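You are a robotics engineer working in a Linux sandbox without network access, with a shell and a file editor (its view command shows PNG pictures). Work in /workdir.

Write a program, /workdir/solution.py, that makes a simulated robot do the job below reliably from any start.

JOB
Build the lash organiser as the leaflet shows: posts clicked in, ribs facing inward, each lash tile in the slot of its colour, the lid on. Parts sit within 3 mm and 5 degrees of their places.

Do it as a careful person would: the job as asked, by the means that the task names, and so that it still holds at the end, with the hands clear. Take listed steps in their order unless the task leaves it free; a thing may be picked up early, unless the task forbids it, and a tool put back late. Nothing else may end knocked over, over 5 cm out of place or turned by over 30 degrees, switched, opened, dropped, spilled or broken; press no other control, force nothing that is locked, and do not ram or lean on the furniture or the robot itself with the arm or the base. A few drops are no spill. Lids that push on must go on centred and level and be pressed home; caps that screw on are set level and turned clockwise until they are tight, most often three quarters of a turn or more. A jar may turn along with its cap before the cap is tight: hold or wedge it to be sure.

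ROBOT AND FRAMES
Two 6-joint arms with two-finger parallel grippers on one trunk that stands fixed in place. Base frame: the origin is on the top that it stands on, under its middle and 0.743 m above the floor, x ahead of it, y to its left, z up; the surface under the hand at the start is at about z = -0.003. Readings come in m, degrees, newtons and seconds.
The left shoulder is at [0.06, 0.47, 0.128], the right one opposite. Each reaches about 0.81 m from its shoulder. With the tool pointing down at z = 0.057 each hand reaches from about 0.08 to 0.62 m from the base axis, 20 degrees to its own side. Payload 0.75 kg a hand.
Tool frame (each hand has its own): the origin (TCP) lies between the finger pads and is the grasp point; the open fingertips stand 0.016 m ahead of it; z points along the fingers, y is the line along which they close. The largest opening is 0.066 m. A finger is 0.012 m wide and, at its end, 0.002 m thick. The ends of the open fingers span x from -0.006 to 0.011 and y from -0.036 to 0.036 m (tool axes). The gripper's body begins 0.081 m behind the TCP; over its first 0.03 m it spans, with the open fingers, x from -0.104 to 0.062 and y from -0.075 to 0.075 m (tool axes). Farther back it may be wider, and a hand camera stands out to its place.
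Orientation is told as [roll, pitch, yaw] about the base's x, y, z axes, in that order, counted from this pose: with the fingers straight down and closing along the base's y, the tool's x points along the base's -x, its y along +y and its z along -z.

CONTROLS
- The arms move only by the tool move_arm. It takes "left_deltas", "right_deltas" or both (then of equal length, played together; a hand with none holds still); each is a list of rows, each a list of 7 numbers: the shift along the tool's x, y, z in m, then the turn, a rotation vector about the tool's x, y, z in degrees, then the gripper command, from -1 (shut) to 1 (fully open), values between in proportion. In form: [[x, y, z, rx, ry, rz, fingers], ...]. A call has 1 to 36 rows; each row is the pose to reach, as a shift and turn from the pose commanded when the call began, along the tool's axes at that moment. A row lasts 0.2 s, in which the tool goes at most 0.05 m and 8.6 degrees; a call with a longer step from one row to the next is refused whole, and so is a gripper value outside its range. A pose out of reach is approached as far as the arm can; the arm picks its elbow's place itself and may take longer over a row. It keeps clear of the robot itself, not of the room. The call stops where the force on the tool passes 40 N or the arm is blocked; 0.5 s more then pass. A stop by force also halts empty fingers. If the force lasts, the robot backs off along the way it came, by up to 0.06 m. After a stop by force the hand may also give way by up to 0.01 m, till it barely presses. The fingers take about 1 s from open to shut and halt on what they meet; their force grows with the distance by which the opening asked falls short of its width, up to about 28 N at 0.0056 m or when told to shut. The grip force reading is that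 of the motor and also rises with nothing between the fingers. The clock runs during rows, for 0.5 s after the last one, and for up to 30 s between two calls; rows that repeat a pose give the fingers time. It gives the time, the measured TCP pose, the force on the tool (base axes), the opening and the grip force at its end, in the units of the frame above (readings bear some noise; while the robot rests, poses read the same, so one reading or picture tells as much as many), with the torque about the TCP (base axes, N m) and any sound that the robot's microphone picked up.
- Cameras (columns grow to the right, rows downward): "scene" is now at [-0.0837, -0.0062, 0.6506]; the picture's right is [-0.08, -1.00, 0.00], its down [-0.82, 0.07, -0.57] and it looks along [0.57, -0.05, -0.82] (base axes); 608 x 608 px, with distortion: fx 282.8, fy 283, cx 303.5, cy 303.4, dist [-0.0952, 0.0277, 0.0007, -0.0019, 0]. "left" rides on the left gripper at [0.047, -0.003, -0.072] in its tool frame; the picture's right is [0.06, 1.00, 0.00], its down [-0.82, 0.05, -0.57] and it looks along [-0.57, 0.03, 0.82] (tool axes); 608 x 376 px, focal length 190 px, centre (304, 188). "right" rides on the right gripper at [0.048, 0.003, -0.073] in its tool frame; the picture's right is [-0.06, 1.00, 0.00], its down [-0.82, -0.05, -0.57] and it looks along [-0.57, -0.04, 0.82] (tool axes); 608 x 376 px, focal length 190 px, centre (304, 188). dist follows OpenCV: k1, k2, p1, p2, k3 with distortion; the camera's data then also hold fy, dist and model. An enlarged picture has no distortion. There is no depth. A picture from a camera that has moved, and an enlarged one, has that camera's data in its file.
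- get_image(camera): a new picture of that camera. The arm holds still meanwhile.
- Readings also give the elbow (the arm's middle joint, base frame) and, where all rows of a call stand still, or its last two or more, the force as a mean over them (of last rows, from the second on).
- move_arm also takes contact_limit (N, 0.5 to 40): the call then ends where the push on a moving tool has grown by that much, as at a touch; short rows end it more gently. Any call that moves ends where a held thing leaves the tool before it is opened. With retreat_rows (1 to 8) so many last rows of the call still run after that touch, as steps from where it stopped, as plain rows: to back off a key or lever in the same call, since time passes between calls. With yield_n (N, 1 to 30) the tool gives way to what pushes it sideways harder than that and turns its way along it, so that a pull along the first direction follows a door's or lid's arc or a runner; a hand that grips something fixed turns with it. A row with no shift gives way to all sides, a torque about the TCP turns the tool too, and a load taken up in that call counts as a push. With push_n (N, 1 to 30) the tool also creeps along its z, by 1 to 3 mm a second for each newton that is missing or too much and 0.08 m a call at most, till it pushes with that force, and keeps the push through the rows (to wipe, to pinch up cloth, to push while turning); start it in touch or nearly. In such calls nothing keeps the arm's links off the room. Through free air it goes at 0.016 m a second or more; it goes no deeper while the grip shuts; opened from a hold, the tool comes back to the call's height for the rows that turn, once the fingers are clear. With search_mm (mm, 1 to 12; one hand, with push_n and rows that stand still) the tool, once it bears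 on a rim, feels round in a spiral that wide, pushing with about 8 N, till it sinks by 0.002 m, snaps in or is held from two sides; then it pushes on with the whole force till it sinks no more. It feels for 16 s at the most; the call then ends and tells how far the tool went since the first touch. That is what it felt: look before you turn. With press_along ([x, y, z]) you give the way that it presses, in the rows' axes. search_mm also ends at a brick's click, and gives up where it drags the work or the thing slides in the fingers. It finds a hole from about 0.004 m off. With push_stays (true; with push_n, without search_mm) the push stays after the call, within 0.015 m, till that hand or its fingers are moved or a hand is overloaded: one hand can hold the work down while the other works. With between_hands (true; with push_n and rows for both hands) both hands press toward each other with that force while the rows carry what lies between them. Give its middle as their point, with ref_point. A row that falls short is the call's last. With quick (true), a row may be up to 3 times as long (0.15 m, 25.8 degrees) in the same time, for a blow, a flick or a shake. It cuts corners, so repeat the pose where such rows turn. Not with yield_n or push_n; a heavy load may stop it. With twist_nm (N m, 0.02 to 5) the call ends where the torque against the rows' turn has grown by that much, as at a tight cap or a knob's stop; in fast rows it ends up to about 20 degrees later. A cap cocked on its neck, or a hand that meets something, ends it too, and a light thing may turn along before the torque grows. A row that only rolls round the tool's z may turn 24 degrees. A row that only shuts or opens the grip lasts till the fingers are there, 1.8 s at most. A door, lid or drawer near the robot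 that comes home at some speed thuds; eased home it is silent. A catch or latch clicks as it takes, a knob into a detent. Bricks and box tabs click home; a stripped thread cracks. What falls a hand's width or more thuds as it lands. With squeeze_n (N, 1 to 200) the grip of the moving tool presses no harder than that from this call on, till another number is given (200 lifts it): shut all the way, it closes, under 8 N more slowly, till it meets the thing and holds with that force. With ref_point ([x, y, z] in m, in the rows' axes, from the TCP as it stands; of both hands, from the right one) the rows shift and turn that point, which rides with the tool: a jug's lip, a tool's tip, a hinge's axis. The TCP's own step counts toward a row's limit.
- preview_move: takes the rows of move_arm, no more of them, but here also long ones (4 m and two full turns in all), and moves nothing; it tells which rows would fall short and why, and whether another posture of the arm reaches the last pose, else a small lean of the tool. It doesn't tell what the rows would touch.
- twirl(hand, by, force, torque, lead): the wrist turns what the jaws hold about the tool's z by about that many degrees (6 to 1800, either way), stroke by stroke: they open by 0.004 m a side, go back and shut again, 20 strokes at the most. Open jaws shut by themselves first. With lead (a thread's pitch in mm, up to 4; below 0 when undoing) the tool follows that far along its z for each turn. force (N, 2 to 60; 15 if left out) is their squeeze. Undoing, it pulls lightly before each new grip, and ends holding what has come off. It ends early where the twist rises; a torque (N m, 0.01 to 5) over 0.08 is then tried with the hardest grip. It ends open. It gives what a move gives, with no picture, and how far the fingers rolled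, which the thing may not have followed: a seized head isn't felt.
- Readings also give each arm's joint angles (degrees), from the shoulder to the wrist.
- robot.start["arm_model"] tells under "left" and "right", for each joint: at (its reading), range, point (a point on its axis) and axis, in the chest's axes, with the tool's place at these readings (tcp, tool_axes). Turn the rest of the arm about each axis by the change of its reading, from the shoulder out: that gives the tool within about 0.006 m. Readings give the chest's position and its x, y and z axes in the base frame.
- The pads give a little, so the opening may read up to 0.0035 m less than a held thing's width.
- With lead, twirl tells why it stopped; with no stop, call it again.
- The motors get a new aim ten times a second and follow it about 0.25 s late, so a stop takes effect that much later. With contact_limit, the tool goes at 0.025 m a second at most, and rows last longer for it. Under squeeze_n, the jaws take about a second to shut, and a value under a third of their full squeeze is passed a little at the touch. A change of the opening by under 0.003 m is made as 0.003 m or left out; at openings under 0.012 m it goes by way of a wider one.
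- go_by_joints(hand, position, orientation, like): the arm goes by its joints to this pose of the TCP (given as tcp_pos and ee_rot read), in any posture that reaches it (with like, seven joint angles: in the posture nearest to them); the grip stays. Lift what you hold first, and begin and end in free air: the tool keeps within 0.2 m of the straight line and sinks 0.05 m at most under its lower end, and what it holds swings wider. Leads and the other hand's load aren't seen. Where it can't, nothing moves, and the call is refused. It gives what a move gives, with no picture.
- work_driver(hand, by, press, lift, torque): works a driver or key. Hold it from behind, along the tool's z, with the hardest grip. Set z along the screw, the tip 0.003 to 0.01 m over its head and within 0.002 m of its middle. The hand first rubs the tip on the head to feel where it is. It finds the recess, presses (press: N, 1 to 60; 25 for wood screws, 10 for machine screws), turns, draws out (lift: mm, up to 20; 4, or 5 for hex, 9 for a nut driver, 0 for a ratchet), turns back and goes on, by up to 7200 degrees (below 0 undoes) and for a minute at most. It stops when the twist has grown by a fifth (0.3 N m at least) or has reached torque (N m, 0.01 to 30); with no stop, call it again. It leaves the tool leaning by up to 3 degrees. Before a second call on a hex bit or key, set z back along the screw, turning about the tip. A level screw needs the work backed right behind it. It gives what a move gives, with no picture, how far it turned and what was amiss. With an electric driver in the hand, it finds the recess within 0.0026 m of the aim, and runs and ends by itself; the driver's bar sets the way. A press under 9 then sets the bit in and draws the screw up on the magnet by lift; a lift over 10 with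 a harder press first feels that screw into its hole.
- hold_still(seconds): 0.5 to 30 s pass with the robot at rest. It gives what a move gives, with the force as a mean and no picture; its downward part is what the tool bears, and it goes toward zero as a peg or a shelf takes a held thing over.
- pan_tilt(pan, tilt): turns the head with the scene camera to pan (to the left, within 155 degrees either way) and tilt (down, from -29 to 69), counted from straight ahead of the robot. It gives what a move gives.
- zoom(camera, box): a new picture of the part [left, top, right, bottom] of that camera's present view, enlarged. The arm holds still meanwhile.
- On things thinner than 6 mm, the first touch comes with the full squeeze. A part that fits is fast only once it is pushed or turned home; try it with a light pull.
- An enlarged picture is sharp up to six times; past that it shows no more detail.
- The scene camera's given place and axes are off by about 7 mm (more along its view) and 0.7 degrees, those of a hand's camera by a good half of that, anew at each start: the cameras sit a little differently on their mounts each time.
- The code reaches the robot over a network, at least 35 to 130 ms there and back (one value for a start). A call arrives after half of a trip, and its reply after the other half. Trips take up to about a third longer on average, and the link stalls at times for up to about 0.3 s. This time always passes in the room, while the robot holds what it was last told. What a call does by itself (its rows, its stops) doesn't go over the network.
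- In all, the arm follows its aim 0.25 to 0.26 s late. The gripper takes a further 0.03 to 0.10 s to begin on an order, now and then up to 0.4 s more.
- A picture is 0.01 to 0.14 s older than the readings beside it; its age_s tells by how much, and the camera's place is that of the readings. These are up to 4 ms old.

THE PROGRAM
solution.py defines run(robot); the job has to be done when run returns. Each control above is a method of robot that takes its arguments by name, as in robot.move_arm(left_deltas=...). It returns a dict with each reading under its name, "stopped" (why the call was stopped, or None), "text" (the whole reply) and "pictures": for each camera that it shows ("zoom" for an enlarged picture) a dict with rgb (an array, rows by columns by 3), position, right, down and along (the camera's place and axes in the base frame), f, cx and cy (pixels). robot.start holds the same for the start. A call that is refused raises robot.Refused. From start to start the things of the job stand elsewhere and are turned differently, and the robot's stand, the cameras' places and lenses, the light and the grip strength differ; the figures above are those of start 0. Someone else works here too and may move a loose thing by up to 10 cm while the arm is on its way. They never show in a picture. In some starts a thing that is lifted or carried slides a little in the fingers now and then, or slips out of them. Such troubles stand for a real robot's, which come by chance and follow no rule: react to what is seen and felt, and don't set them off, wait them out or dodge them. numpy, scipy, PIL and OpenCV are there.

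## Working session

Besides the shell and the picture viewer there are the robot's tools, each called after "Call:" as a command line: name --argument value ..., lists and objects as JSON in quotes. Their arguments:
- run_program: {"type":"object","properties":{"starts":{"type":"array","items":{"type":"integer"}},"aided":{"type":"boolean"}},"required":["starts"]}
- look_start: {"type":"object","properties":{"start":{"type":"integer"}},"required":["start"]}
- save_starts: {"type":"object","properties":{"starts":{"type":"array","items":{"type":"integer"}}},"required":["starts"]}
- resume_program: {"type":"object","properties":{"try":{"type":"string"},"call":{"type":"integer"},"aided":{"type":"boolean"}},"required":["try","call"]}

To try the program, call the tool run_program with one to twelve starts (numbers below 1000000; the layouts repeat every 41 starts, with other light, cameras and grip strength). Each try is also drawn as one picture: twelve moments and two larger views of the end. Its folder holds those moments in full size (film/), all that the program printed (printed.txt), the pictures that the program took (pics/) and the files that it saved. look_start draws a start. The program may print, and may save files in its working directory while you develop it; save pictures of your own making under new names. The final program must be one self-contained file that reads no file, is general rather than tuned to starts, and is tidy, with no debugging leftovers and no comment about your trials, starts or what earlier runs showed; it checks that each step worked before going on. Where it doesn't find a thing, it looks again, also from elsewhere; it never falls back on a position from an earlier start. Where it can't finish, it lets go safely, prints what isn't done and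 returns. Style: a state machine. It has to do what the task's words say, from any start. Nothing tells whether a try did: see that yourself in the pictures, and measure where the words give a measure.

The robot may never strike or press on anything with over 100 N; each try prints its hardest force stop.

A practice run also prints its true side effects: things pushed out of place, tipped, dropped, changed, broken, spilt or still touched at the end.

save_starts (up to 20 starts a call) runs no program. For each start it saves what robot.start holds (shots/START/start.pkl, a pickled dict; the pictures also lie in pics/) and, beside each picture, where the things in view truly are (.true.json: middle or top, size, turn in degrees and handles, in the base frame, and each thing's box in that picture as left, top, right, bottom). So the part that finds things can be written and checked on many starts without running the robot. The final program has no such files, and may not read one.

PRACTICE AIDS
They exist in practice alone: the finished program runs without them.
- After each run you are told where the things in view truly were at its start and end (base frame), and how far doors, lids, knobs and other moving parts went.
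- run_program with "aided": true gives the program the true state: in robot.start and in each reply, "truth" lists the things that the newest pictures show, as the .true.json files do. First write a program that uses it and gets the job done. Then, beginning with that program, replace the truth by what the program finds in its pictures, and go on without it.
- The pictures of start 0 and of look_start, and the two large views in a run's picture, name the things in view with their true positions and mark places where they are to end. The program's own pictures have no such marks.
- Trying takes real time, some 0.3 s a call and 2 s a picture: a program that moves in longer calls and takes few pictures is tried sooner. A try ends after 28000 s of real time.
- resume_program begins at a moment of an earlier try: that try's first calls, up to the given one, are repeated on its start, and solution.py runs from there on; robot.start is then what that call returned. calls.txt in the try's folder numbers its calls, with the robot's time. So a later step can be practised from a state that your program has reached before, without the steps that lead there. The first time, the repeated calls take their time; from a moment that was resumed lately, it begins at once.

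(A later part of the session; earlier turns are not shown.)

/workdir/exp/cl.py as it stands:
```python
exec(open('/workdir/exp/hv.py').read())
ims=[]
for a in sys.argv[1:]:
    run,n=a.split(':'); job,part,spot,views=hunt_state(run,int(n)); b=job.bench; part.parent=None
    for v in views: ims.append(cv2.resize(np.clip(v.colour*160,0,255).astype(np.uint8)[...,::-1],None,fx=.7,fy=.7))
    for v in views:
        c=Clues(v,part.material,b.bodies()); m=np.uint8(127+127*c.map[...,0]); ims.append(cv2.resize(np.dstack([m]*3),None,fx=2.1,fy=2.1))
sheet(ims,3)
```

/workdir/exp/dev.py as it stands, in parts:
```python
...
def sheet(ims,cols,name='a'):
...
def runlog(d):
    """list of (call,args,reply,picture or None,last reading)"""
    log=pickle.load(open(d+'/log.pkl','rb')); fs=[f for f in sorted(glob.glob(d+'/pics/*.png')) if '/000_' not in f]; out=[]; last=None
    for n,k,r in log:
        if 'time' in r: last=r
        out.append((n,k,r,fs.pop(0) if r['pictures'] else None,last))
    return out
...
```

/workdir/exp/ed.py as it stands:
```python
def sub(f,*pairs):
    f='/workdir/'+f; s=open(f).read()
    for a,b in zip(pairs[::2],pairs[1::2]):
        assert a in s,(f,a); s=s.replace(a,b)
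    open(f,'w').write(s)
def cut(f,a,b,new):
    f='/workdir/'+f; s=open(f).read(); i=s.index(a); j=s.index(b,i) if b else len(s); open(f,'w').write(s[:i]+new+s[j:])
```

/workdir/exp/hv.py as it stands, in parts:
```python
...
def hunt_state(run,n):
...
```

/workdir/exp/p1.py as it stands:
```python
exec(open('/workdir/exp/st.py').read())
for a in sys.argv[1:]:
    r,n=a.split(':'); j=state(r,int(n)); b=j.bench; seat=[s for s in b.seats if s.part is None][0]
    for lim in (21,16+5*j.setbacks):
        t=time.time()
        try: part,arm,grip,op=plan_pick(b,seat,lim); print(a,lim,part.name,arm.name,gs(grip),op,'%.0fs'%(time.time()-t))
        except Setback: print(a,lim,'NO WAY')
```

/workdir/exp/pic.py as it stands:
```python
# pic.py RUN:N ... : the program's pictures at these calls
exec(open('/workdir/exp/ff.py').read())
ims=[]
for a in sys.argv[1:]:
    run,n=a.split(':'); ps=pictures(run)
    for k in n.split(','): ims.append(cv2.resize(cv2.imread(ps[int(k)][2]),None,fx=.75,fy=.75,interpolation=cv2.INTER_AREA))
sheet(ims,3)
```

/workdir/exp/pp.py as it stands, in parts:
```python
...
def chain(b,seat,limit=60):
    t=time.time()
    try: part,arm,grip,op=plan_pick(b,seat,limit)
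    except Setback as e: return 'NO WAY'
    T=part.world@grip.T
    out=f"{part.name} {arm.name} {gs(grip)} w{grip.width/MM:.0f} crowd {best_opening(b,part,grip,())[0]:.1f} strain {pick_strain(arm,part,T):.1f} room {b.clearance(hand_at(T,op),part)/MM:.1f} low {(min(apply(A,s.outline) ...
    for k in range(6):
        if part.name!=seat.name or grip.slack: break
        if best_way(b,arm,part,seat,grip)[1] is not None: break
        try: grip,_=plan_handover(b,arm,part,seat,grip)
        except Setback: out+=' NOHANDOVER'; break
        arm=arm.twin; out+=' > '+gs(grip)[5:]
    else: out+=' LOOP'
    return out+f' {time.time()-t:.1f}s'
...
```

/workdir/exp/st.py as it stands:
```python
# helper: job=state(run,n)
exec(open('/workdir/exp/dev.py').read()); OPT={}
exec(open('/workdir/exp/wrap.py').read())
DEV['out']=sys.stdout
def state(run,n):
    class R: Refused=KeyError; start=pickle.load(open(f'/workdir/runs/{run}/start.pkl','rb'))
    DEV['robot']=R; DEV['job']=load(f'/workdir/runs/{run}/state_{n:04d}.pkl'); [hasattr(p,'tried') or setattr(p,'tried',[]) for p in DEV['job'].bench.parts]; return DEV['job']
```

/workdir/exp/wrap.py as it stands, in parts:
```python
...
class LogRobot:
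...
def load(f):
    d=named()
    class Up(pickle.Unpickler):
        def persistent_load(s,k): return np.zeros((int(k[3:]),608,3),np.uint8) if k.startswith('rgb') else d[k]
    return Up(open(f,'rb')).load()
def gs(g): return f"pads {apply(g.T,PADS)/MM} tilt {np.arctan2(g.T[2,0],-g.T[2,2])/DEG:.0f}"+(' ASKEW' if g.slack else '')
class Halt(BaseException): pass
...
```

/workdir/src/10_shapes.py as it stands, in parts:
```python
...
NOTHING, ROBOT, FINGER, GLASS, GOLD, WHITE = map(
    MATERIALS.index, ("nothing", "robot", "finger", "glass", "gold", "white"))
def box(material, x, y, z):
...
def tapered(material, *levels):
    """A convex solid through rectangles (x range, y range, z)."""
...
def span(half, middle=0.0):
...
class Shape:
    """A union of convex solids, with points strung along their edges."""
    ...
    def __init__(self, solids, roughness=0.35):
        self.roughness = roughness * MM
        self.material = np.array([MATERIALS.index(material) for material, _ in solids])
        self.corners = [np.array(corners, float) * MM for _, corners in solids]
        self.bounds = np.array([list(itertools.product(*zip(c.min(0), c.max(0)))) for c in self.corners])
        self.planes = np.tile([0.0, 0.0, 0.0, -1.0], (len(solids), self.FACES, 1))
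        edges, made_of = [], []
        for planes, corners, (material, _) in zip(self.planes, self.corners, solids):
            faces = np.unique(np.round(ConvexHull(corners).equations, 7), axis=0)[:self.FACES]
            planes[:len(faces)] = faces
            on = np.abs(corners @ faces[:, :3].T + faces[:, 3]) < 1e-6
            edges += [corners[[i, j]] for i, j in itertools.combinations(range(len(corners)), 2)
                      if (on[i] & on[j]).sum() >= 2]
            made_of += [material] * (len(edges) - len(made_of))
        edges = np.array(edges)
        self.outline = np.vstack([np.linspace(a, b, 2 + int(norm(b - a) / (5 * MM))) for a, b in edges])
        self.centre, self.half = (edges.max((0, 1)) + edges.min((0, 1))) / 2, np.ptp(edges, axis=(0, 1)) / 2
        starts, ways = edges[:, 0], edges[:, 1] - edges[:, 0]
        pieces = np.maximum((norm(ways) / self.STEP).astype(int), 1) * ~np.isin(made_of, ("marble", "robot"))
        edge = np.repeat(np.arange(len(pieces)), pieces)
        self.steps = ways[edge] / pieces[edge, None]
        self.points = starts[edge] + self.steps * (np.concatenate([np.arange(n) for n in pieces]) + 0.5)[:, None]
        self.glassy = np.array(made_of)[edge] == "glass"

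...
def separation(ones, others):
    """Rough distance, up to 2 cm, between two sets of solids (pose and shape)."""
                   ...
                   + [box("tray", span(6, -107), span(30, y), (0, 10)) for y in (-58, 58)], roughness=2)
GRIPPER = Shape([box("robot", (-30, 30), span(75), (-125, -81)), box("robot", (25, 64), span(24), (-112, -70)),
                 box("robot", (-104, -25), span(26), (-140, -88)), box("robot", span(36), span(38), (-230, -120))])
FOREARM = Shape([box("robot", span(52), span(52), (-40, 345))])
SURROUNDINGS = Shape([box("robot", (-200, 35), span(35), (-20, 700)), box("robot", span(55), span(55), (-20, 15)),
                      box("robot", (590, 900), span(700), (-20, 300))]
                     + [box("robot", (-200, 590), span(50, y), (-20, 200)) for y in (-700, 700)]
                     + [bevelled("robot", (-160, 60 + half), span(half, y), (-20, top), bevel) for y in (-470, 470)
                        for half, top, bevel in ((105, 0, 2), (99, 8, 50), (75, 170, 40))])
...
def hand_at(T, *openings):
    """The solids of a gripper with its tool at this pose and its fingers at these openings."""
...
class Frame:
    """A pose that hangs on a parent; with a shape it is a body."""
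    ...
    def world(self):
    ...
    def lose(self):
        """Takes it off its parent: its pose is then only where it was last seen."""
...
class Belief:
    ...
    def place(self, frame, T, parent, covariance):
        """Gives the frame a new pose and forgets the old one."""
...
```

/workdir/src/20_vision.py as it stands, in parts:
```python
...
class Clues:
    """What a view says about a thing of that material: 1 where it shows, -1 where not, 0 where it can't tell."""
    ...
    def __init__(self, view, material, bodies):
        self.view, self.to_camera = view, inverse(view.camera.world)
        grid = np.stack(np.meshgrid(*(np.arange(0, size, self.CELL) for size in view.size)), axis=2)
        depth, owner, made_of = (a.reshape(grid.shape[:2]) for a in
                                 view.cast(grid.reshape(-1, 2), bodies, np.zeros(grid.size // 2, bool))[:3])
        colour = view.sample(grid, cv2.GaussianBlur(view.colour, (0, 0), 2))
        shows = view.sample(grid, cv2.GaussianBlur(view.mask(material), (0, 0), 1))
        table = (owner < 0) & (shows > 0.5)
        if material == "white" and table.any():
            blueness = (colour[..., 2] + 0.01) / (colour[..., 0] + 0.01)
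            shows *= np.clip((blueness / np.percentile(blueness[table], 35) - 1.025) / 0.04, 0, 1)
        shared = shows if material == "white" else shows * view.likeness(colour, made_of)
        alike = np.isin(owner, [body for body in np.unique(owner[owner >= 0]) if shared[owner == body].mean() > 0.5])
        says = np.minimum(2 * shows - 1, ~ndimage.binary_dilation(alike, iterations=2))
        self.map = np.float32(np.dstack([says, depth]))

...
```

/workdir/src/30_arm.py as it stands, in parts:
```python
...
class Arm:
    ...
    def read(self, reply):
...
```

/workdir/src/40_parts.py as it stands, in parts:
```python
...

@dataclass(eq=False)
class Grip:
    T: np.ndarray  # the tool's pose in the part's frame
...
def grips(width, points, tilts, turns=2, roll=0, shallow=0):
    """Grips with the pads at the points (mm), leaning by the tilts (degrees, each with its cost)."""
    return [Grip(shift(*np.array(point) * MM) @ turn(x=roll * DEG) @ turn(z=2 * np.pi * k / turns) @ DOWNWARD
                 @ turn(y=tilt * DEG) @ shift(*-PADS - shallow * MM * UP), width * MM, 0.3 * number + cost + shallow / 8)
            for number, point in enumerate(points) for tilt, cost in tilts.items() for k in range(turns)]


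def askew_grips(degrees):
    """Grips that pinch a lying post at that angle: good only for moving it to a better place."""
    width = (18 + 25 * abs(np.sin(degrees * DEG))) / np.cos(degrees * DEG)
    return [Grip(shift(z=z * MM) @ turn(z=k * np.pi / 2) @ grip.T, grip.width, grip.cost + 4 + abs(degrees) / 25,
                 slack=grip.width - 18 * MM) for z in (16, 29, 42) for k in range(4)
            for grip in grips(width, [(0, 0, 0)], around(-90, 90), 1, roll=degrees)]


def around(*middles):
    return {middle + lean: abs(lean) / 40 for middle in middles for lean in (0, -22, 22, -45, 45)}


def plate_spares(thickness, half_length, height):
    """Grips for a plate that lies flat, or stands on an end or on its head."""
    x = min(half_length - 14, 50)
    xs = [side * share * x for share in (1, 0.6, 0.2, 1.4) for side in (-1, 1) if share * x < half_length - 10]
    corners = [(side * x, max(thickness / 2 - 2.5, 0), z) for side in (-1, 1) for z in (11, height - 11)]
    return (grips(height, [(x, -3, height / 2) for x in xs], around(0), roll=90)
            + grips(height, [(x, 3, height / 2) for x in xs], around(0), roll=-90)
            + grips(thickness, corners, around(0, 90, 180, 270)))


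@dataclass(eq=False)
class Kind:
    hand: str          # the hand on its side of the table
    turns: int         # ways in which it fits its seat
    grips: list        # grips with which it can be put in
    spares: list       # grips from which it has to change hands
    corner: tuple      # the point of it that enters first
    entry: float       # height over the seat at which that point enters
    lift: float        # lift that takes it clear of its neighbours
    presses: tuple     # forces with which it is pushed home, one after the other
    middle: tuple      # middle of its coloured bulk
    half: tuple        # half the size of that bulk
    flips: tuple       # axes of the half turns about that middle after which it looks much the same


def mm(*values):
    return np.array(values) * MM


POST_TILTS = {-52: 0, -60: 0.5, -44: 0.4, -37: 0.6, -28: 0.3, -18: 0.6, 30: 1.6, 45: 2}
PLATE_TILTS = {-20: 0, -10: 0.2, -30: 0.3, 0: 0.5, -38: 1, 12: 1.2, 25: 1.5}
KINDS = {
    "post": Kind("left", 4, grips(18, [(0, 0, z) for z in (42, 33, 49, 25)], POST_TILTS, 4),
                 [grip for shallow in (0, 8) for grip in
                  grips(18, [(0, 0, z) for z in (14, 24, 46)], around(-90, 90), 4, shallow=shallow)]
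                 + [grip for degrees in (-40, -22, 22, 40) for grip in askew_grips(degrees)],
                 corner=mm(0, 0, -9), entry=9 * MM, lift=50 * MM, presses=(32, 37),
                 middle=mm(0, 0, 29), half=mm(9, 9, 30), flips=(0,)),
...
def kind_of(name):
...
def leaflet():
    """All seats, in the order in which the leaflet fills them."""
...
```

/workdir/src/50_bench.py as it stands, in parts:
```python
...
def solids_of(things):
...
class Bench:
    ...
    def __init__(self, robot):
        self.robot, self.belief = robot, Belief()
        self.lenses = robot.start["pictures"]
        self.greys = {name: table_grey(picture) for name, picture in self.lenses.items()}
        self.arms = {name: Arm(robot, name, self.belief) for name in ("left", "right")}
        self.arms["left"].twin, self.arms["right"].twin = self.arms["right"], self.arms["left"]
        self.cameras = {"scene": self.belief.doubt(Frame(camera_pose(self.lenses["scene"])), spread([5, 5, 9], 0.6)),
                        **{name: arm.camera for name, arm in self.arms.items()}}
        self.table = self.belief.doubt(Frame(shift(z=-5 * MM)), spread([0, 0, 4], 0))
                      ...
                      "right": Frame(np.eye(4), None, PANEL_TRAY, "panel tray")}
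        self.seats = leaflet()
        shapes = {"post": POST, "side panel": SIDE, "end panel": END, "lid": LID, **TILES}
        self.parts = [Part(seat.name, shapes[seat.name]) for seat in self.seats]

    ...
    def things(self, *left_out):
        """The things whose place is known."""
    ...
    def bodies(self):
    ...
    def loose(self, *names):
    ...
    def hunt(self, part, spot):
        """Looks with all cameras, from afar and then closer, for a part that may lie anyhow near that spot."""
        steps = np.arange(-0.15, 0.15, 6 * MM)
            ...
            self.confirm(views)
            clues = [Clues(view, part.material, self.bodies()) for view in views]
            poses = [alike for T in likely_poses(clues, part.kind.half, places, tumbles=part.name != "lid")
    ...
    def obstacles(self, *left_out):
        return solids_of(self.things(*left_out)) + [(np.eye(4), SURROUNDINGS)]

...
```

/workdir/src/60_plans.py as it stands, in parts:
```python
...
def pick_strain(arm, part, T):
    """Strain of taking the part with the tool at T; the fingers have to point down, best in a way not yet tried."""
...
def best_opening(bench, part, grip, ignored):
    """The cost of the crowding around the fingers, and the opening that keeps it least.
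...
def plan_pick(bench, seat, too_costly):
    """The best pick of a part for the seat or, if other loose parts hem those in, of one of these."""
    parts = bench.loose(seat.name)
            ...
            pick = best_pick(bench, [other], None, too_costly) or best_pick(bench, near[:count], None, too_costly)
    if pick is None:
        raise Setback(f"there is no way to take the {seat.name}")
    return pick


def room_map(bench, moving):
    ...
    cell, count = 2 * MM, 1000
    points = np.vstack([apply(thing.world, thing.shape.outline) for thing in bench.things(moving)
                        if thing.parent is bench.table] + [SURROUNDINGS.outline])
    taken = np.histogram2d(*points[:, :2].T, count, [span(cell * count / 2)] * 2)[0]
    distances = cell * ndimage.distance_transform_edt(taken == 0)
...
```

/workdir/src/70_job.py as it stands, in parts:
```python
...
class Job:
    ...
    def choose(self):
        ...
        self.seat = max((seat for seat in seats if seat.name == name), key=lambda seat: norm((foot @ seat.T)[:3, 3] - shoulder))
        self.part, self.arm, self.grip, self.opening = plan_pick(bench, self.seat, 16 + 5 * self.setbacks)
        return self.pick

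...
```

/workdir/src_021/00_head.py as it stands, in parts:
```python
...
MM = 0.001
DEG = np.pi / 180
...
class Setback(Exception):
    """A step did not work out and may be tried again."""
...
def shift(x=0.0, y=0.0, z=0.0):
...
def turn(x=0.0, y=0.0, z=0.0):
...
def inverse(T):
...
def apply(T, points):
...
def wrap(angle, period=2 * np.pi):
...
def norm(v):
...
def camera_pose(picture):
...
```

View /workdir/v/b.jpg

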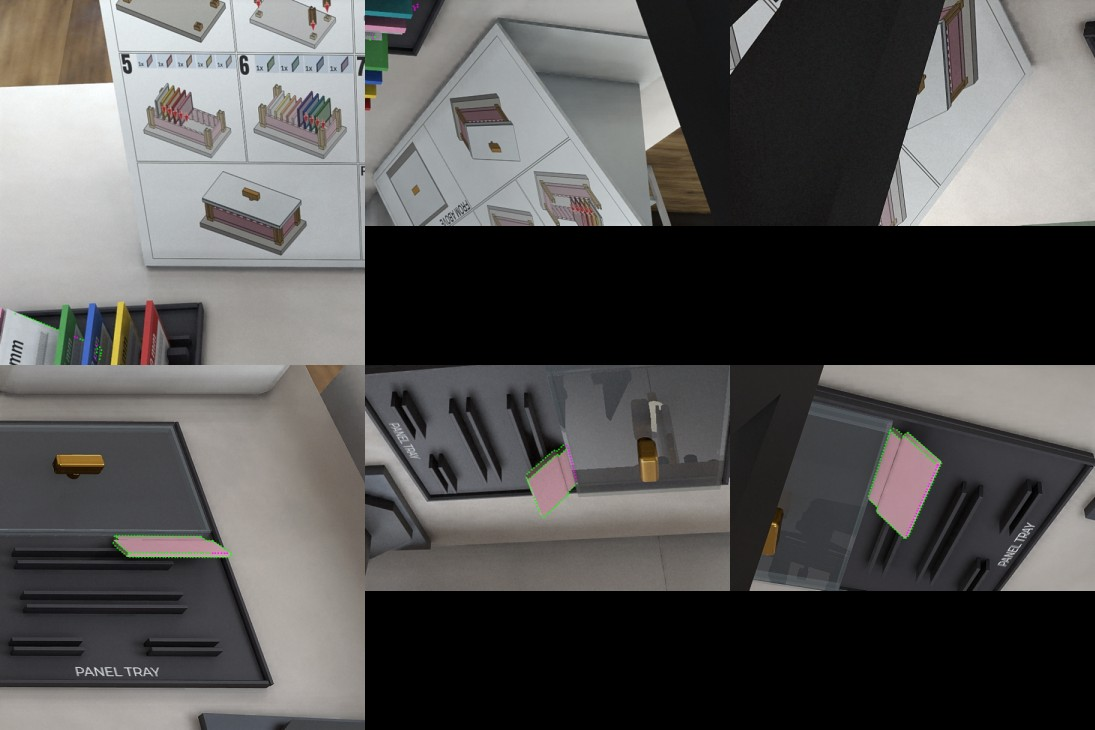

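View /workdir/v/a.jpg

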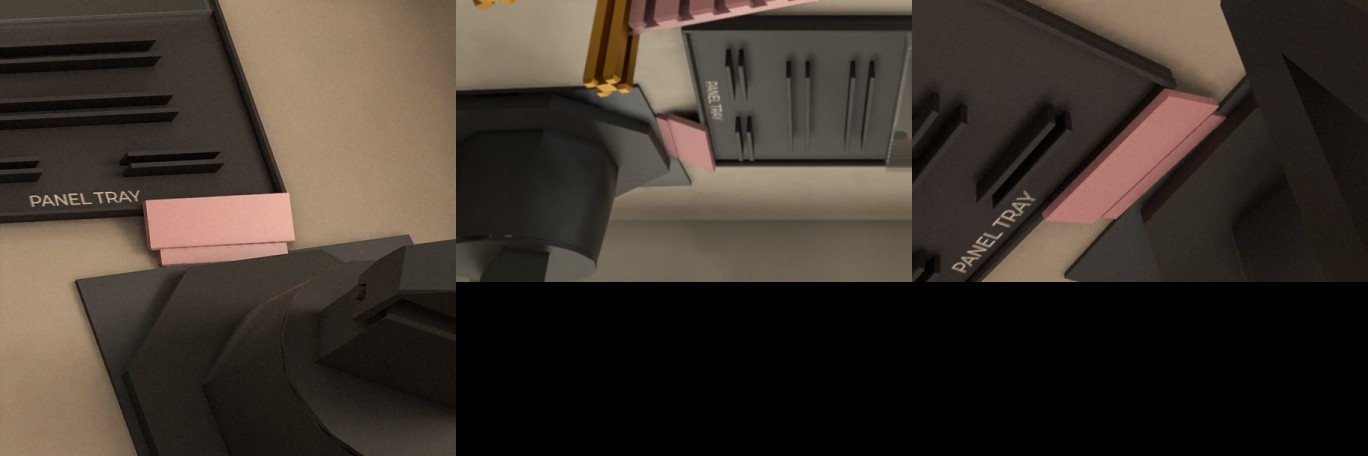

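```bash
cd /workdir/v && cat > /tmp/lf.py <<'E'
exec(open('/workdir/exp/dev.py').read())
ims=[]
for s in range(20):
    st=pickle.load(open(f'/workdir/shots/{s}/start.pkl','rb')); p=st['pictures']['scene']; T=inverse(camera_pose(p))
    xs,ys=np.arange(0.75,0.15,-0.003),np.arange(0.55,-0.55,-0.003)
    L=apply(T,np.stack(np.broadcast_arrays(xs[:,None],ys,-0.004),axis=2)); fl=L[...,:2]/L[...,2:]; r2=norm(fl)[...,None]**2; k1,k2=p['dist'][:2]
    px=p['f']*fl*(1+k1*r2+k2*r2**2)+[p['cx'],p['cy']]
    im=cv2.remap(p['rgb'][...,::-1].copy(),np.float32(px),None,cv2.INTER_LINEAR)
    for x,c in ((0.5,(0,255,0)),(0.59,(0,0,255))): im[int((0.75-x)/0.003),::3]=c
    cv2.putText(im,str(s),(3,15),0,0.5,(0,255,255)); ims.append(im)
sheet(ims,4)
E
python3 /tmp/lf.py
```

```text
(no output)
```

View /workdir/v/a.jpg

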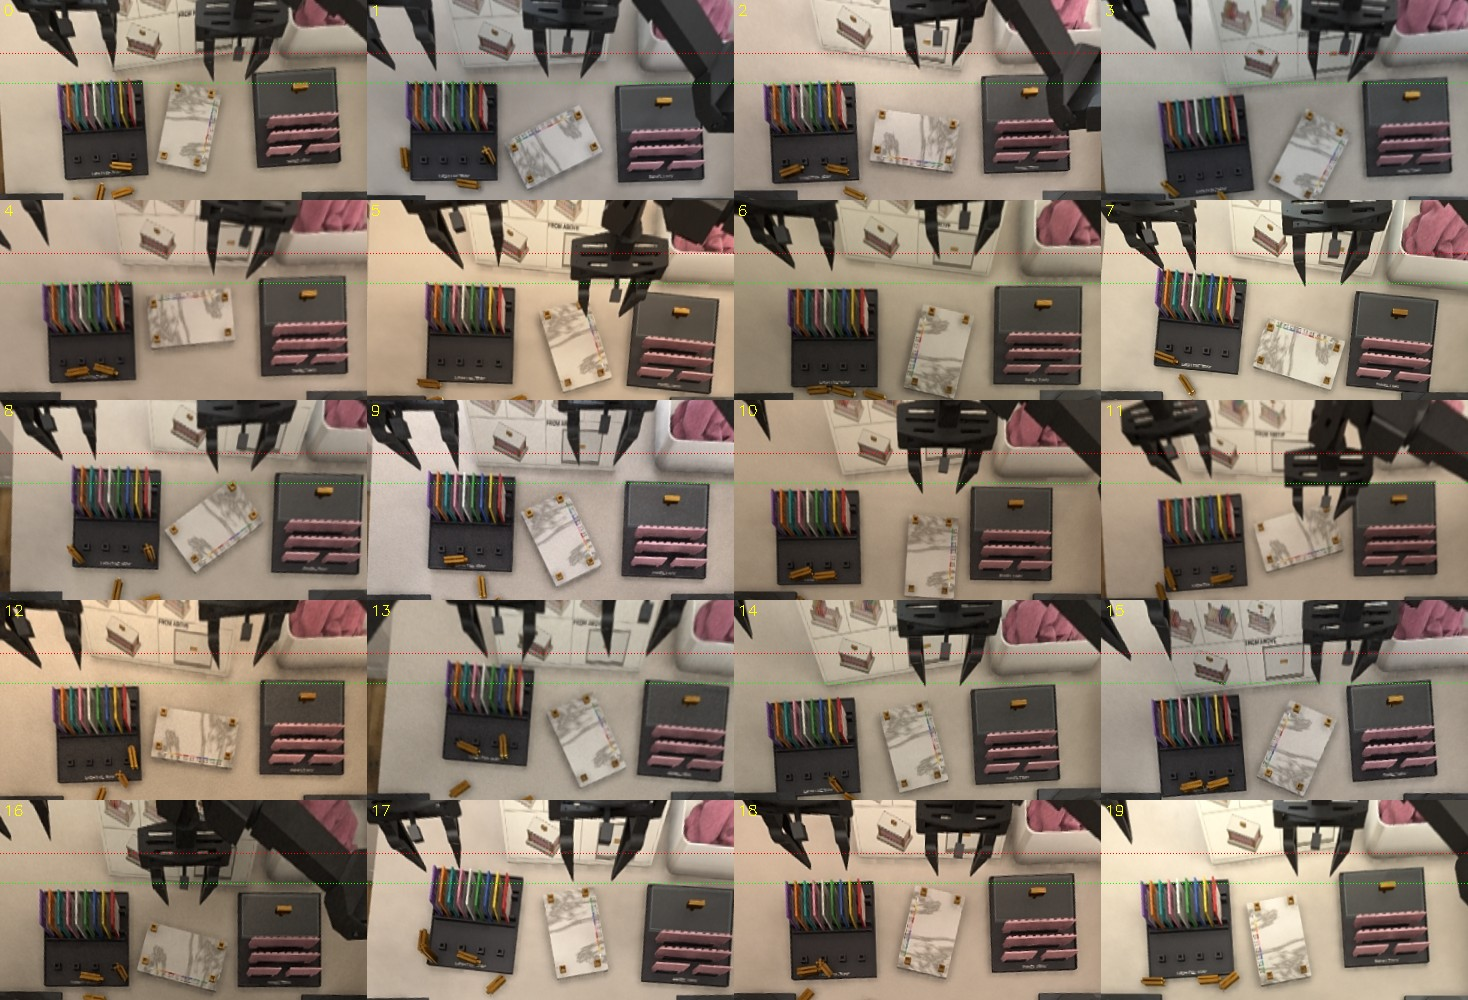

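```bash
cd /workdir && python3 - <<'E'
exec(open('exp/ed.py').read())
sub('src/10_shapes.py','''box("robot", span(55), span(55), (-20, 15)),
                      box("robot", (590, 900), span(700), (-20, 300))]
''','''box("robot", span(55), span(55), (-20, 15))]
''','''GRIPPER = Shape(''','''BEHIND_TRAY = Shape([tapered("nothing", ((180, 500), span(420), -20), ((265, 500), span(420), 300))])
GRIPPER = Shape(''','''~np.isin(made_of, ("marble", "robot"))''','''~np.isin(made_of, ("marble", "robot", "nothing"))''')
sub('src/20_vision.py','''        says = np.minimum(2''','''        alike |= (owner >= 0) & (made_of == NOTHING)
        says = np.minimum(2''')
sub('src/50_bench.py','''        self.seats = leaflet()
''','''        self.backdrop = [Frame(np.eye(4), tray, BEHIND_TRAY) for tray in self.trays.values()]
        self.seats = leaflet()
''','''Clues(view, part.material, self.bodies())''','''Clues(view, part.material, self.bodies() + self.backdrop)''',
'''solids_of(self.things(*left_out)) + [''','''solids_of(self.things(*left_out) + self.backdrop) + [''')
sub('src/60_plans.py','''    points = np.vstack([apply(thing.world, thing.shape.outline) for thing in bench.things(moving)
                        if thing.parent is bench.table] + [SURROUNDINGS.outline])
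''','''    standing = [thing for thing in bench.things(moving) if thing.parent is bench.table] + bench.backdrop
    points = np.vstack([apply(T, shape.outline) for T, shape in solids_of(standing)] + [SURROUNDINGS.outline])
''','''    if pick is None:
        raise Setback(f"there is no way to take the {seat.name}")
    return pick
''','''    return pick
''','"""The best pick of a part for the seat or,','"""The best pick, if any, of a part for the seat or,')
sub('src/70_job.py','''        self.part, self.arm, self.grip, self.opening = plan_pick(bench, self.seat, 16 + 5 * self.setbacks)
''','''        pick = plan_pick(bench, self.seat, 16 + 5 * self.setbacks)
        if pick is None:
            for part in bench.loose(name):
                part.lose()
            raise Setback(f"there is no way to take the {name}")
        self.part, self.arm, self.grip, self.opening = pick
''')
cut('src/40_parts.py','def askew_grips','@dataclass(eq=False)\nclass Kind','''def around(*middles):
    return {middle + lean: abs(lean) / 40 for middle in middles for lean in (0, -22, 22, -45, 45)}


def askew(grip, degrees, slack):
    """Marks a grip that meets the part at that angle: it is good only for moving it to a better place."""
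    return replace(grip, cost=grip.cost + 4 + abs(degrees) / 25, slack=slack * MM)


def post_spares():
    """Grips for a post that lies."""
    spares = [grip for shallow in (0, 8)
              for grip in grips(18, [(0, 0, z) for z in (14, 24, 46)], around(-90, 90), 4, shallow=shallow)]
    for degrees, z, k in itertools.product((-40, -22, 22, 40), (16, 29, 42), range(4)):
        width = (18 + 25 * abs(np.sin(degrees * DEG))) / np.cos(degrees * DEG)
        spares += [askew(replace(grip, T=shift(z=z * MM) @ turn(z=k * np.pi / 2) @ grip.T), degrees, width - 18)
                   for grip in grips(width, [(0, 0, 0)], around(-90, 90), 1, roll=degrees)]
    return spares


def plate_spares(thickness, half_length, height):
    """Grips for a plate that lies flat or slopes, or stands on an end or on its head."""
    x = min(half_length - 14, 50)
    xs = [side * share * x for share in (1, 0.6, 0.2, 1.4) for side in (-1, 1) if share * x < half_length - 10]
    corners = [(side * x, max(thickness / 2 - 2.5, 0), z) for side in (-1, 1) for z in (11, height - 11)]
    spares = grips(thickness, corners, around(0, 90, 180, 270))
    for face in (-1, 1):
        points = [(x, -3 * face, height / 2) for x in xs]
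        spares += grips(height, points, around(0), roll=90 * face)
        spares += [askew(grip, degrees, 8) for degrees in (-25, 25)
                   for grip in grips(height - 2, points, around(0), roll=90 * face + degrees, shallow=-0.23 * height)]
    return spares


''')
sub('src/40_parts.py','''                 [grip for shallow in (0, 8) for grip in
                  grips(18, [(0, 0, z) for z in (14, 24, 46)], around(-90, 90), 4, shallow=shallow)]
                 + [grip for degrees in (-40, -22, 22, 40) for grip in askew_grips(degrees)],
''','','POST_TILTS, 4),\n','POST_TILTS, 4), post_spares(),\n','shallow / 8','abs(shallow) / 8')
E
cd v; python3 ../exp/ht.py 023_start139:498; python3 ../exp/p1.py 021_start126:868 021_start126:899 021_start126:951 023_start137:465 2>&1 | tail -12; grep -n "def state" -A4 ../exp/st.py
```

```text
    crowding, opening = best_opening(bench, part, grip, ignored)
                        ~~~~~~~~~~~~^^^^^^^^^^^^^^^^^^^^^^^^^^^^
  File "/workdir/src/60_plans.py", line 55, in best_opening
    room = bench.clearance(hand, part, *ignored) / MM
           ~~~~~~~~~~~~~~~^^^^^^^^^^^^^^^^^^^^^^
  File "/workdir/src/50_bench.py", line 229, in clearance
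    return min(lowest, separation(solids, self.obstacles(*left_out)))
                                          ~~~~~~~~~~~~~~^^^^^^^^^^^
  File "/workdir/src/50_bench.py", line 224, in obstacles
    return solids_of(self.things(*left_out) + self.backdrop) + [(np.eye(4), SURROUNDINGS)]
                                              ^^^^^^^^^^^^^
AttributeError: 'Bench' object has no attribute 'backdrop'
5:def state(run,n):
6-    class R: Refused=KeyError; start=pickle.load(open(f'/workdir/runs/{run}/start.pkl','rb'))
7-    DEV['robot']=R; DEV['job']=load(f'/workdir/runs/{run}/state_{n:04d}.pkl'); [hasattr(p,'tried') or setattr(p,'tried',[]) for p in DEV['job'].bench.parts]; return DEV['job']Traceback (most recent call last):
  File "/workdir/v/../exp/ht.py", line 12, in <module>
    b.views=lambda p:views; t=time.time(); r=b.hunt(part,spot)
                                             ~~~~~~^^^^^^^^^^^
  File "<string>", line 49, in g
  File "/workdir/src/50_bench.py", line 203, in hunt
    clues = [Clues(view, part.material, self.bodies() + self.backdrop) for view in views]
                                                        ^^^^^^^^^^^^^
AttributeError: 'Bench' object has no attribute 'backdrop'
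```

```bash
cd /workdir && python3 - <<'E'
exec(open('exp/ed.py').read())
sub('exp/wrap.py',"    return Up(open(f,'rb')).load()\n","""    o=Up(open(f,'rb')).load(); b=(o[0] if isinstance(o,tuple) else o).bench
    if not hasattr(b,'backdrop'): b.backdrop=[Frame(np.eye(4),t,BEHIND_TRAY) for t in b.trays.values()]
    return o
""")
for f in ('p1','ppall','pp'): sub(f'exp/{f}.py','except Setback as e: return' if f=='pp' else 'except Setback:','except TypeError as e: return' if f=='pp' else 'except TypeError:')
E
cd v; python3 ../exp/ht.py 023_start139:498; python3 ../exp/p1.py 021_start126:868 021_start126:899 021_start126:951 023_start137:465 023_start136:477 2>&1 | tail -12; python3 ../exp/cl.py 023_start139:498; sed -i 's/b.bodies()); m=/b.bodies()+b.backdrop); m=/' ../exp/cl.py;  python3 ../exp/cl.py 023_start139:498
```

```text
023_start139:498 white tile True 3s 0.84 [373. 297.  44.] tilt 46 '([0.371, 0.291, 0.045], 0.0, 46)'}
021_start126:868 21 blue tile left pads [ 0.  0. 50.] tilt -20 0.013000000000000001 10s
021_start126:868 31 blue tile left pads [ 0.  0. 50.] tilt -20 0.013000000000000001 10s
021_start126:899 21 blue tile left pads [ 0.  0. 50.] tilt -20 0.017 6s
021_start126:899 36 blue tile left pads [ 0.  0. 50.] tilt -20 0.017 6s
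021_start126:951 21 blue tile left pads [ 0.  0. 50.] tilt -20 0.017 4s
021_start126:951 46 blue tile left pads [ 0.  0. 50.] tilt -20 0.017 4s
023_start137:465 21 NO WAY
023_start137:465 21 NO WAY
023_start136:477 21 NO WAY
023_start136:477 51 NO WAY
```

View /workdir/v/a.jpg

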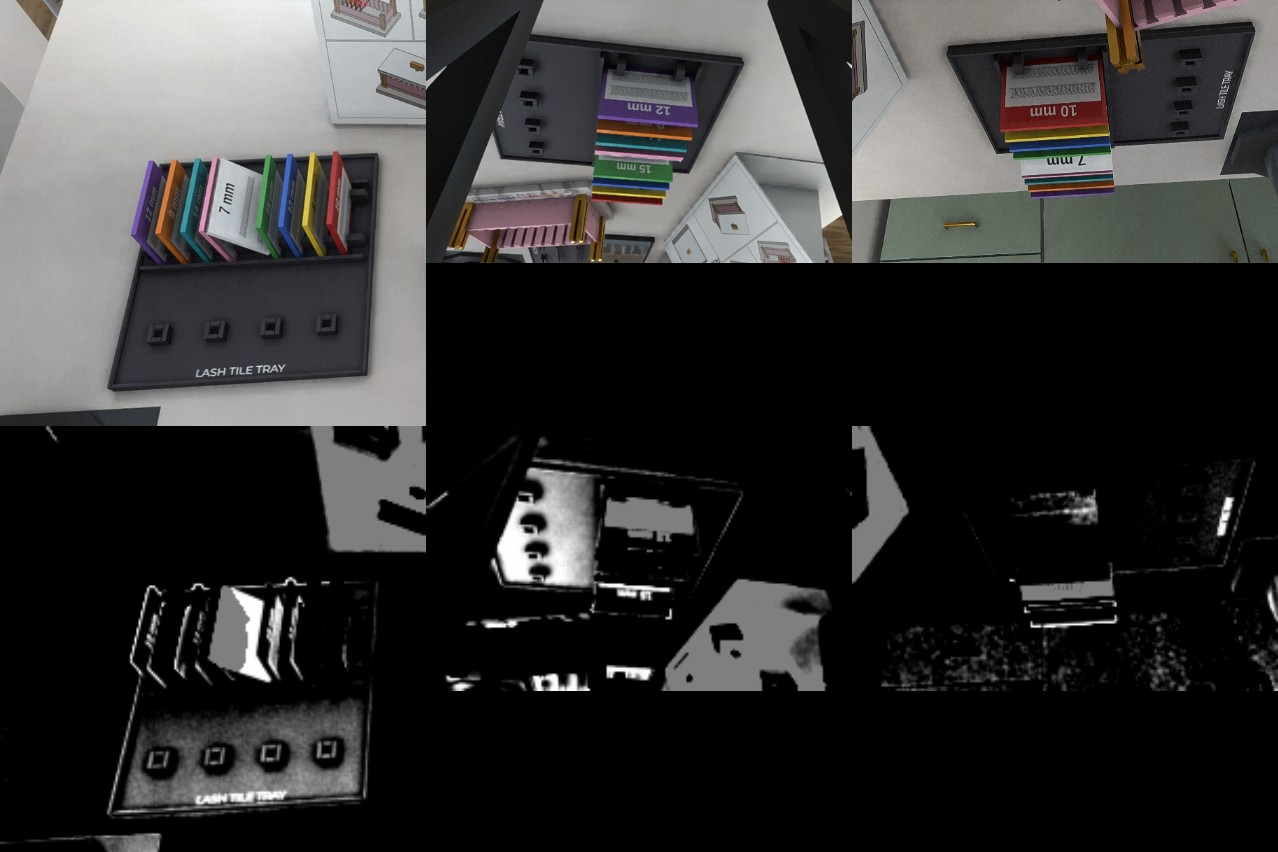

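```bash
cd /workdir/v && cat > ../exp/opt2.py <<'E'
# opt2.py RUN:N (hunt dump) : lists the grips after rerunning the hunt
exec(open('/workdir/exp/hv.py').read())
savefit=lambda *a:None; P=lambda *a:None; dump=lambda *a:None
for a in sys.argv[1:]:
    run,n=a.split(':'); job,part,spot,views=hunt_state(run,int(n)); b=job.bench; b.views=lambda p:views; b.hunt(part,spot)
    seat=[s for s in b.seats if s.part is None][0]; print(a,part.name,part.centre/MM,part.world[:3,2]); L=[]
    for arm in b.arms.values():
      for g in part.kind.grips+part.kind.spares:
        T=part.world@g.T; s=pick_strain(arm,part,T)
        if s<9:
            c,op=best_opening(b,part,g,()); h=hand_at(T,op)
            d=sorted([(round(separation(h,[(t.world,t.shape)])/MM,1),t.name) for t in b.things(part)]+[(round(separation(h,[(np.eye(4),SURROUNDINGS)])/MM,1),'surr')])[:3]
            L.append((s+c+g.cost,f"{arm.name} {gs(g)} w{g.width/MM:.0f} down {-T[2,2]:.2f} strain {s:.1f} crowd {c:.1f} op {op/MM:.0f} "+' '.join('%.1f %s'%x for x in d)))
    for c,l in sorted(L)[:5]: print('  ',l)
    for lim in (21,36):
        p=plan_pick(b,seat,lim); print('  ',lim,p and (p[0].name,p[1].name,gs(p[2])))
E
python3 ../exp/opt2.py 023_start139:498 023_start137:465 021_start126:712
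```

```text
023_start139:498 white tile [372.75 296.61  44.32] [-0.    0.72  0.69]
   left pads [ 0.  0. 61.] tilt 0 w5 down 0.69 strain 0.3 crowd 81.4 op 13 -4.2 teal tile -2.4 pink tile 2.2 orange tile
   left pads [ 0.  0. 61.] tilt 0 w5 down 0.69 strain 0.3 crowd 82.2 op 13 -4.2 teal tile -2.4 pink tile 2.1 orange tile
   left pads [ 3.76 -0.   60.34] tilt -20 w5 down 0.65 strain 0.7 crowd 83.6 op 17 -4.3 teal tile -2.5 pink tile -2.4 orange tile
   left pads [ 2.29  0.   60.76] tilt 12 w5 down 0.68 strain 0.4 crowd 86.0 op 17 -4.4 teal tile -1.8 pink tile -1.6 orange tile
   left pads [-1.91  0.   60.83] tilt -10 w5 down 0.68 strain 0.3 crowd 87.7 op 17 -4.4 teal tile -1.8 pink tile -0.4 orange tile
   21 ('teal tile', 'left', 'pads [ 0.  0. 50.] tilt -20')
   36 ('teal tile', 'left', 'pads [ 0.  0. 50.] tilt -20')
023_start137:465 end panel [ 309.45 -370.22   10.73] [-0.79 -0.03  0.61]
   right pads [18.6  -5.75 16.92] tilt 0 ASKEW w40 down 0.98 strain 0.0 crowd 93.5 op 45 -4.6 lid -2.4 panel tray 20.0 blue tile
   right pads [31.   -5.75 16.92] tilt 0 ASKEW w40 down 0.98 strain 0.0 crowd 94.4 op 45 -4.4 lid -2.4 panel tray 20.0 blue tile
   right pads [31.   -5.75 16.92] tilt 0 ASKEW w40 down 0.98 strain 0.0 crowd 94.5 op 45 -4.4 lid -2.4 panel tray 20.0 blue tile
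   right pads [18.6  -5.75 16.92] tilt 0 ASKEW w40 down 0.98 strain 0.0 crowd 94.0 op 45 -4.6 lid -2.4 panel tray 20.0 blue tile
   right pads [31.  3. 21.] tilt 18 w42 down 0.56 strain 0.1 crowd 104.2 op 50 -5.0 lid -4.1 panel tray 20.0 blue tile
   21 None
   36 None
021_start126:712 pink tile [351.33 279.46  36.88] [-0.1   0.79  0.6 ]
   left pads [33. -3. 32.] tilt -41 w64 down 0.74 strain 0.2 crowd 93.7 op 66 -3.0 teal tile -2.5 blue tile -2.3 green tile
   left pads [19.8 -3.  32. ] tilt 0 w64 down 0.80 strain 0.1 crowd 96.0 op 66 -3.0 teal tile -2.4 green tile -2.3 blue tile
   left pads [-19.8  -3.   32. ] tilt 22 w64 down 0.74 strain 0.5 crowd 95.5 op 66 -3.2 teal tile -2.5 blue tile -2.3 green tile
   left pads [19.8 -3.  32. ] tilt -63 w64 down 0.80 strain 0.3 crowd 96.1 op 66 -2.9 teal tile -2.5 green tile -2.1 blue tile
   left pads [-19.8  -3.   32. ] tilt 0 w64 down 0.80 strain 0.1 crowd 96.9 op 66 -2.7 teal tile -2.5 green tile -1.9 blue tile
   21 ('blue tile', 'left', 'pads [ 0.  0. 50.] tilt -20')
   36 ('green tile', 'left', 'pads [ 0.  0. 50.] tilt -20')
```

```bash
cd /workdir && python3 - <<'E'
exec(open('exp/ed.py').read())
sub('src/40_parts.py','''    for face in (-1, 1):
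''','''    for degrees in (-45, -25, 25, 45):
        width = (thickness + 12 * abs(np.sin(degrees * DEG))) / np.cos(degrees * DEG)
        spares += [askew(grip, degrees, width - thickness)
                   for grip in grips(width, [(x, corners[0][1], height - 7) for x in xs], around(0), roll=degrees)]
    for face in (-1, 1):
''')
E
cd v; cat > ../exp/lean.py <<'E'
exec(open('/workdir/exp/st.py').read())
import re
cases=[]
for d in sorted(glob.glob('/workdir/runs/0[12]*_*')):
    run=os.path.basename(d)
    if not os.path.exists(d+'/dev.txt'): continue
    seen=[]
    for m in re.finditer(r'\[(\d+)\] +HUNT ([a-z ]+) True \[.*?\] \[(.*?)\] up \[(.*?)\]',open(d+'/dev.txt').read()):
        up=np.array(m[4].split(),float); c=np.array(m[3].split(),float)
        if m[2] not in('post','lid') and abs(up[2])<0.96 and os.path.exists(d+'/state_%04d.pkl'%int(m[1])) and all(norm(c-s)>5 for s in seen): seen.append(c); cases.append((run,int(m[1]),m[2],c,up))
for run,n,name,c,up in cases[int(sys.argv[1])::2]:
    try: j=state(run,n)
    except Exception as e: continue
    b=j.bench; seat=[s for s in b.seats if s.part is None][0]
    parts=[p for p in b.loose(name) if norm(p.centre/MM-c)<6]
    if not parts or seat.name!=name: continue
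    part=parts[0]; K=kind_of(name); out=[]
    for sel in (lambda g:not g.slack,lambda g:g.slack and g.width>0.03,lambda g:g.slack and g.width<0.03):
        opts=sorted([(g.cost+pick_strain(a,part,part.world@g.T),g) for a in b.arms.values() for g in K.grips+K.spares if sel(g)],key=lambda o:o[0]); best=99
        for s,g in opts:
            if s>=best: break
            best=min(best,s+best_opening(b,part,g,())[0])
        out.append('%.0f'%best)
    print(run,n,name,np.round(c),up,out,flush=True)
E
(OMP_NUM_THREADS=1 python3 ../exp/lean.py 0 > h0.txt 2>&1 &  OMP_NUM_THREADS=1 python3 ../exp/lean.py 1 > h1.txt 2>&1; wait); cat h0.txt h1.txt | sed -E "s/ +/ /g; s/'//g" | awk -F'[][]' '{split($6,a,","); if (a[1]>9) print; else n++} END {print n, "easy"}'
```

```text
015_start9 63 end panel [ 251. -397. 12.] [ 0. -1. 0.] [47, 63, 88]
016_start48 626 end panel [ 156. -131. -2.] [0. 1. 0.] [67, 99, 99]
020_start95 233 side panel [ 267. -381. 17.] [0. 1. 0.] [44, 66, 55]
021_start126 868 pink tile [351. 279. 36.] [-0. 0.78 0.63] [44, 99, 45]
021_start127 862 blue tile [384. 234. 43.] [0. 0.41 0.91] [35, 9, 6]
021_start131 306 side panel [ 262. -385. 16.] [0. 1. 0.] [29, 81, 85]
023_start134 545 white tile [371. 265. 37.] [-0.01 -0.36 0.93] [38, 99, 6]
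016_start41 532 yellow tile [276. -17. 31.] [ 0.4 0.92 -0. ] [99, 15, 99]
016_start46 693 pink tile [428. 318. 37.] [-0. -0.38 0.92] [18, 99, 24]
023_start136 451 end panel [ 185. -461. 3.] [0. 0.95 0.3 ] [99, 99, 38]
023_start137 465 end panel [ 309. -370. 11.] [-0. 0.79 0.61] [99, 99, 6]
023_start139 501 white tile [399. 306. 22.] [-0.07 0.76 0.64] [99, 99, 8]
40 easy
```

```bash
cd /workdir && python3 - <<'E'
exec(open('exp/ed.py').read())
cut('src/40_parts.py','def plate_spares','@dataclass(eq=False)\nclass Kind','''def plate_spares(thickness, half_length, height):
    """Grips for a plate that stands on an end or on its head, lies flat, or leans."""
    end, y = min(half_length - 14, 50), max(thickness / 2 - 2.5, 0)
    xs = [side * share * end for share in (1, 0.6, 0.2, 1.4) for side in (-1, 1) if share * end < half_length - 10]
    spares = grips(thickness, [(x, y, z) for x in (-end, end) for z in (11, height - 11)], around(0, 90, 180, 270))
    for face in (-1, 1):
        spares += grips(height, [(x, -3 * face, height / 2) for x in xs], around(0), roll=90 * face)
    for degrees in (-45, -25, 25, 45):
        width = (thickness + 12 * abs(np.sin(degrees * DEG))) / np.cos(degrees * DEG)
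        spares += [askew(grip, degrees, width - thickness)
                   for grip in grips(width, [(x, y, height - 7) for x in xs], around(0), roll=degrees)]
    return spares


''')
E
cd v; python3 ../exp/opt.py 020_start95 233 3; python3 ../exp/opt.py 021_start131 306 3; python3 ../exp/opt.py 023_start136 451 3; python3 ../exp/opt.py 023_start137 465 3; python3 ../exp/pic.py 020_start95:231,232,233 021_start131:304,305,306
```

```text
side panel [ 266.98 -381.2    16.76] [-1.    0.08  0.  ] level -5.509343738849239
   right pads [-10.   3.  21.] tilt 41 q [   6.  -12.  149.   32.   43. -103.] strain 0.5 crowd 42.2 op 54 -1.4 end panel seat inf
   right pads [10.  3. 21.] tilt -22 q [ 36.  -1. 137. -19.  61. 143.] strain 1.7 crowd 41.8 op 54 -1.4 end panel seat inf
   right pads [-10.     1.75  35.  ] tilt 22 ASKEW q [ 72.   3. 152. -57.  60.  41.] strain 5.9 crowd 41.4 op 36 -1.9 panel tray seat inf
side panel [ 261.54 -385.36   15.7 ] [-1.    0.04  0.  ] level -7.493130416316252
   right pads [-10.   3.  21.] tilt 22 q [  4. -12. 149.  32.  45.  72.] strain 1.4 crowd 26.3 op 54 1.4 end panel seat inf
   right pads [10.  3. 21.] tilt 85 q [ 38.  -1. 138. -20.  60. -38.] strain 0.1 crowd 29.4 op 54 1.5 end panel seat inf
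   right pads [-50.   3.  21.] tilt 0 q [ 33.  -7. 140.  -0.  47. 125.] strain 0.2 crowd 32.7 op 54 1.2 end panel seat inf
end panel [ 185.01 -461.21    2.89] [ 0.95 -0.09  0.3 ] level -4.940015144313641
   right pads [-31.   0.  35.] tilt 0 ASKEW q [ -7.  14. 133.  -1.  80. -91.] strain 0.0 crowd 33.1 op 15 -1.8 panel tray seat inf
   right pads [-31.   0.  35.] tilt 0 ASKEW q [ -8.  14. 133.  -2.  80.  88.] strain 0.0 crowd 33.1 op 15 -1.8 panel tray seat inf
   right pads [31.  0. 35.] tilt 0 ASKEW q [  8.  -1. 143.   7.  66. -81.] strain 3.2 crowd 38.4 op 30 -2.0 panel tray seat inf
end panel [ 309.48 -370.23   10.7 ] [-0.79 -0.03  0.61] level -8.98640287168524
   right pads [-31.   0.  35.] tilt 0 ASKEW q [ 43. -12. 151. -43.  26. -12.] strain 0.6 crowd 0.0 op 22 3.7 panel tray seat inf
   right pads [-31.   0.  35.] tilt 0 ASKEW q [ 32.  -6. 139.  -6.  41. -56.] strain 0.0 crowd 0.0 op 30 7.5 panel tray seat inf
   right pads [-31.   0.  35.] tilt 0 ASKEW q [ 31.  -7. 139.  -5.  41. 123.] strain 0.0 crowd 0.0 op 30 7.5 panel tray seat inf
```

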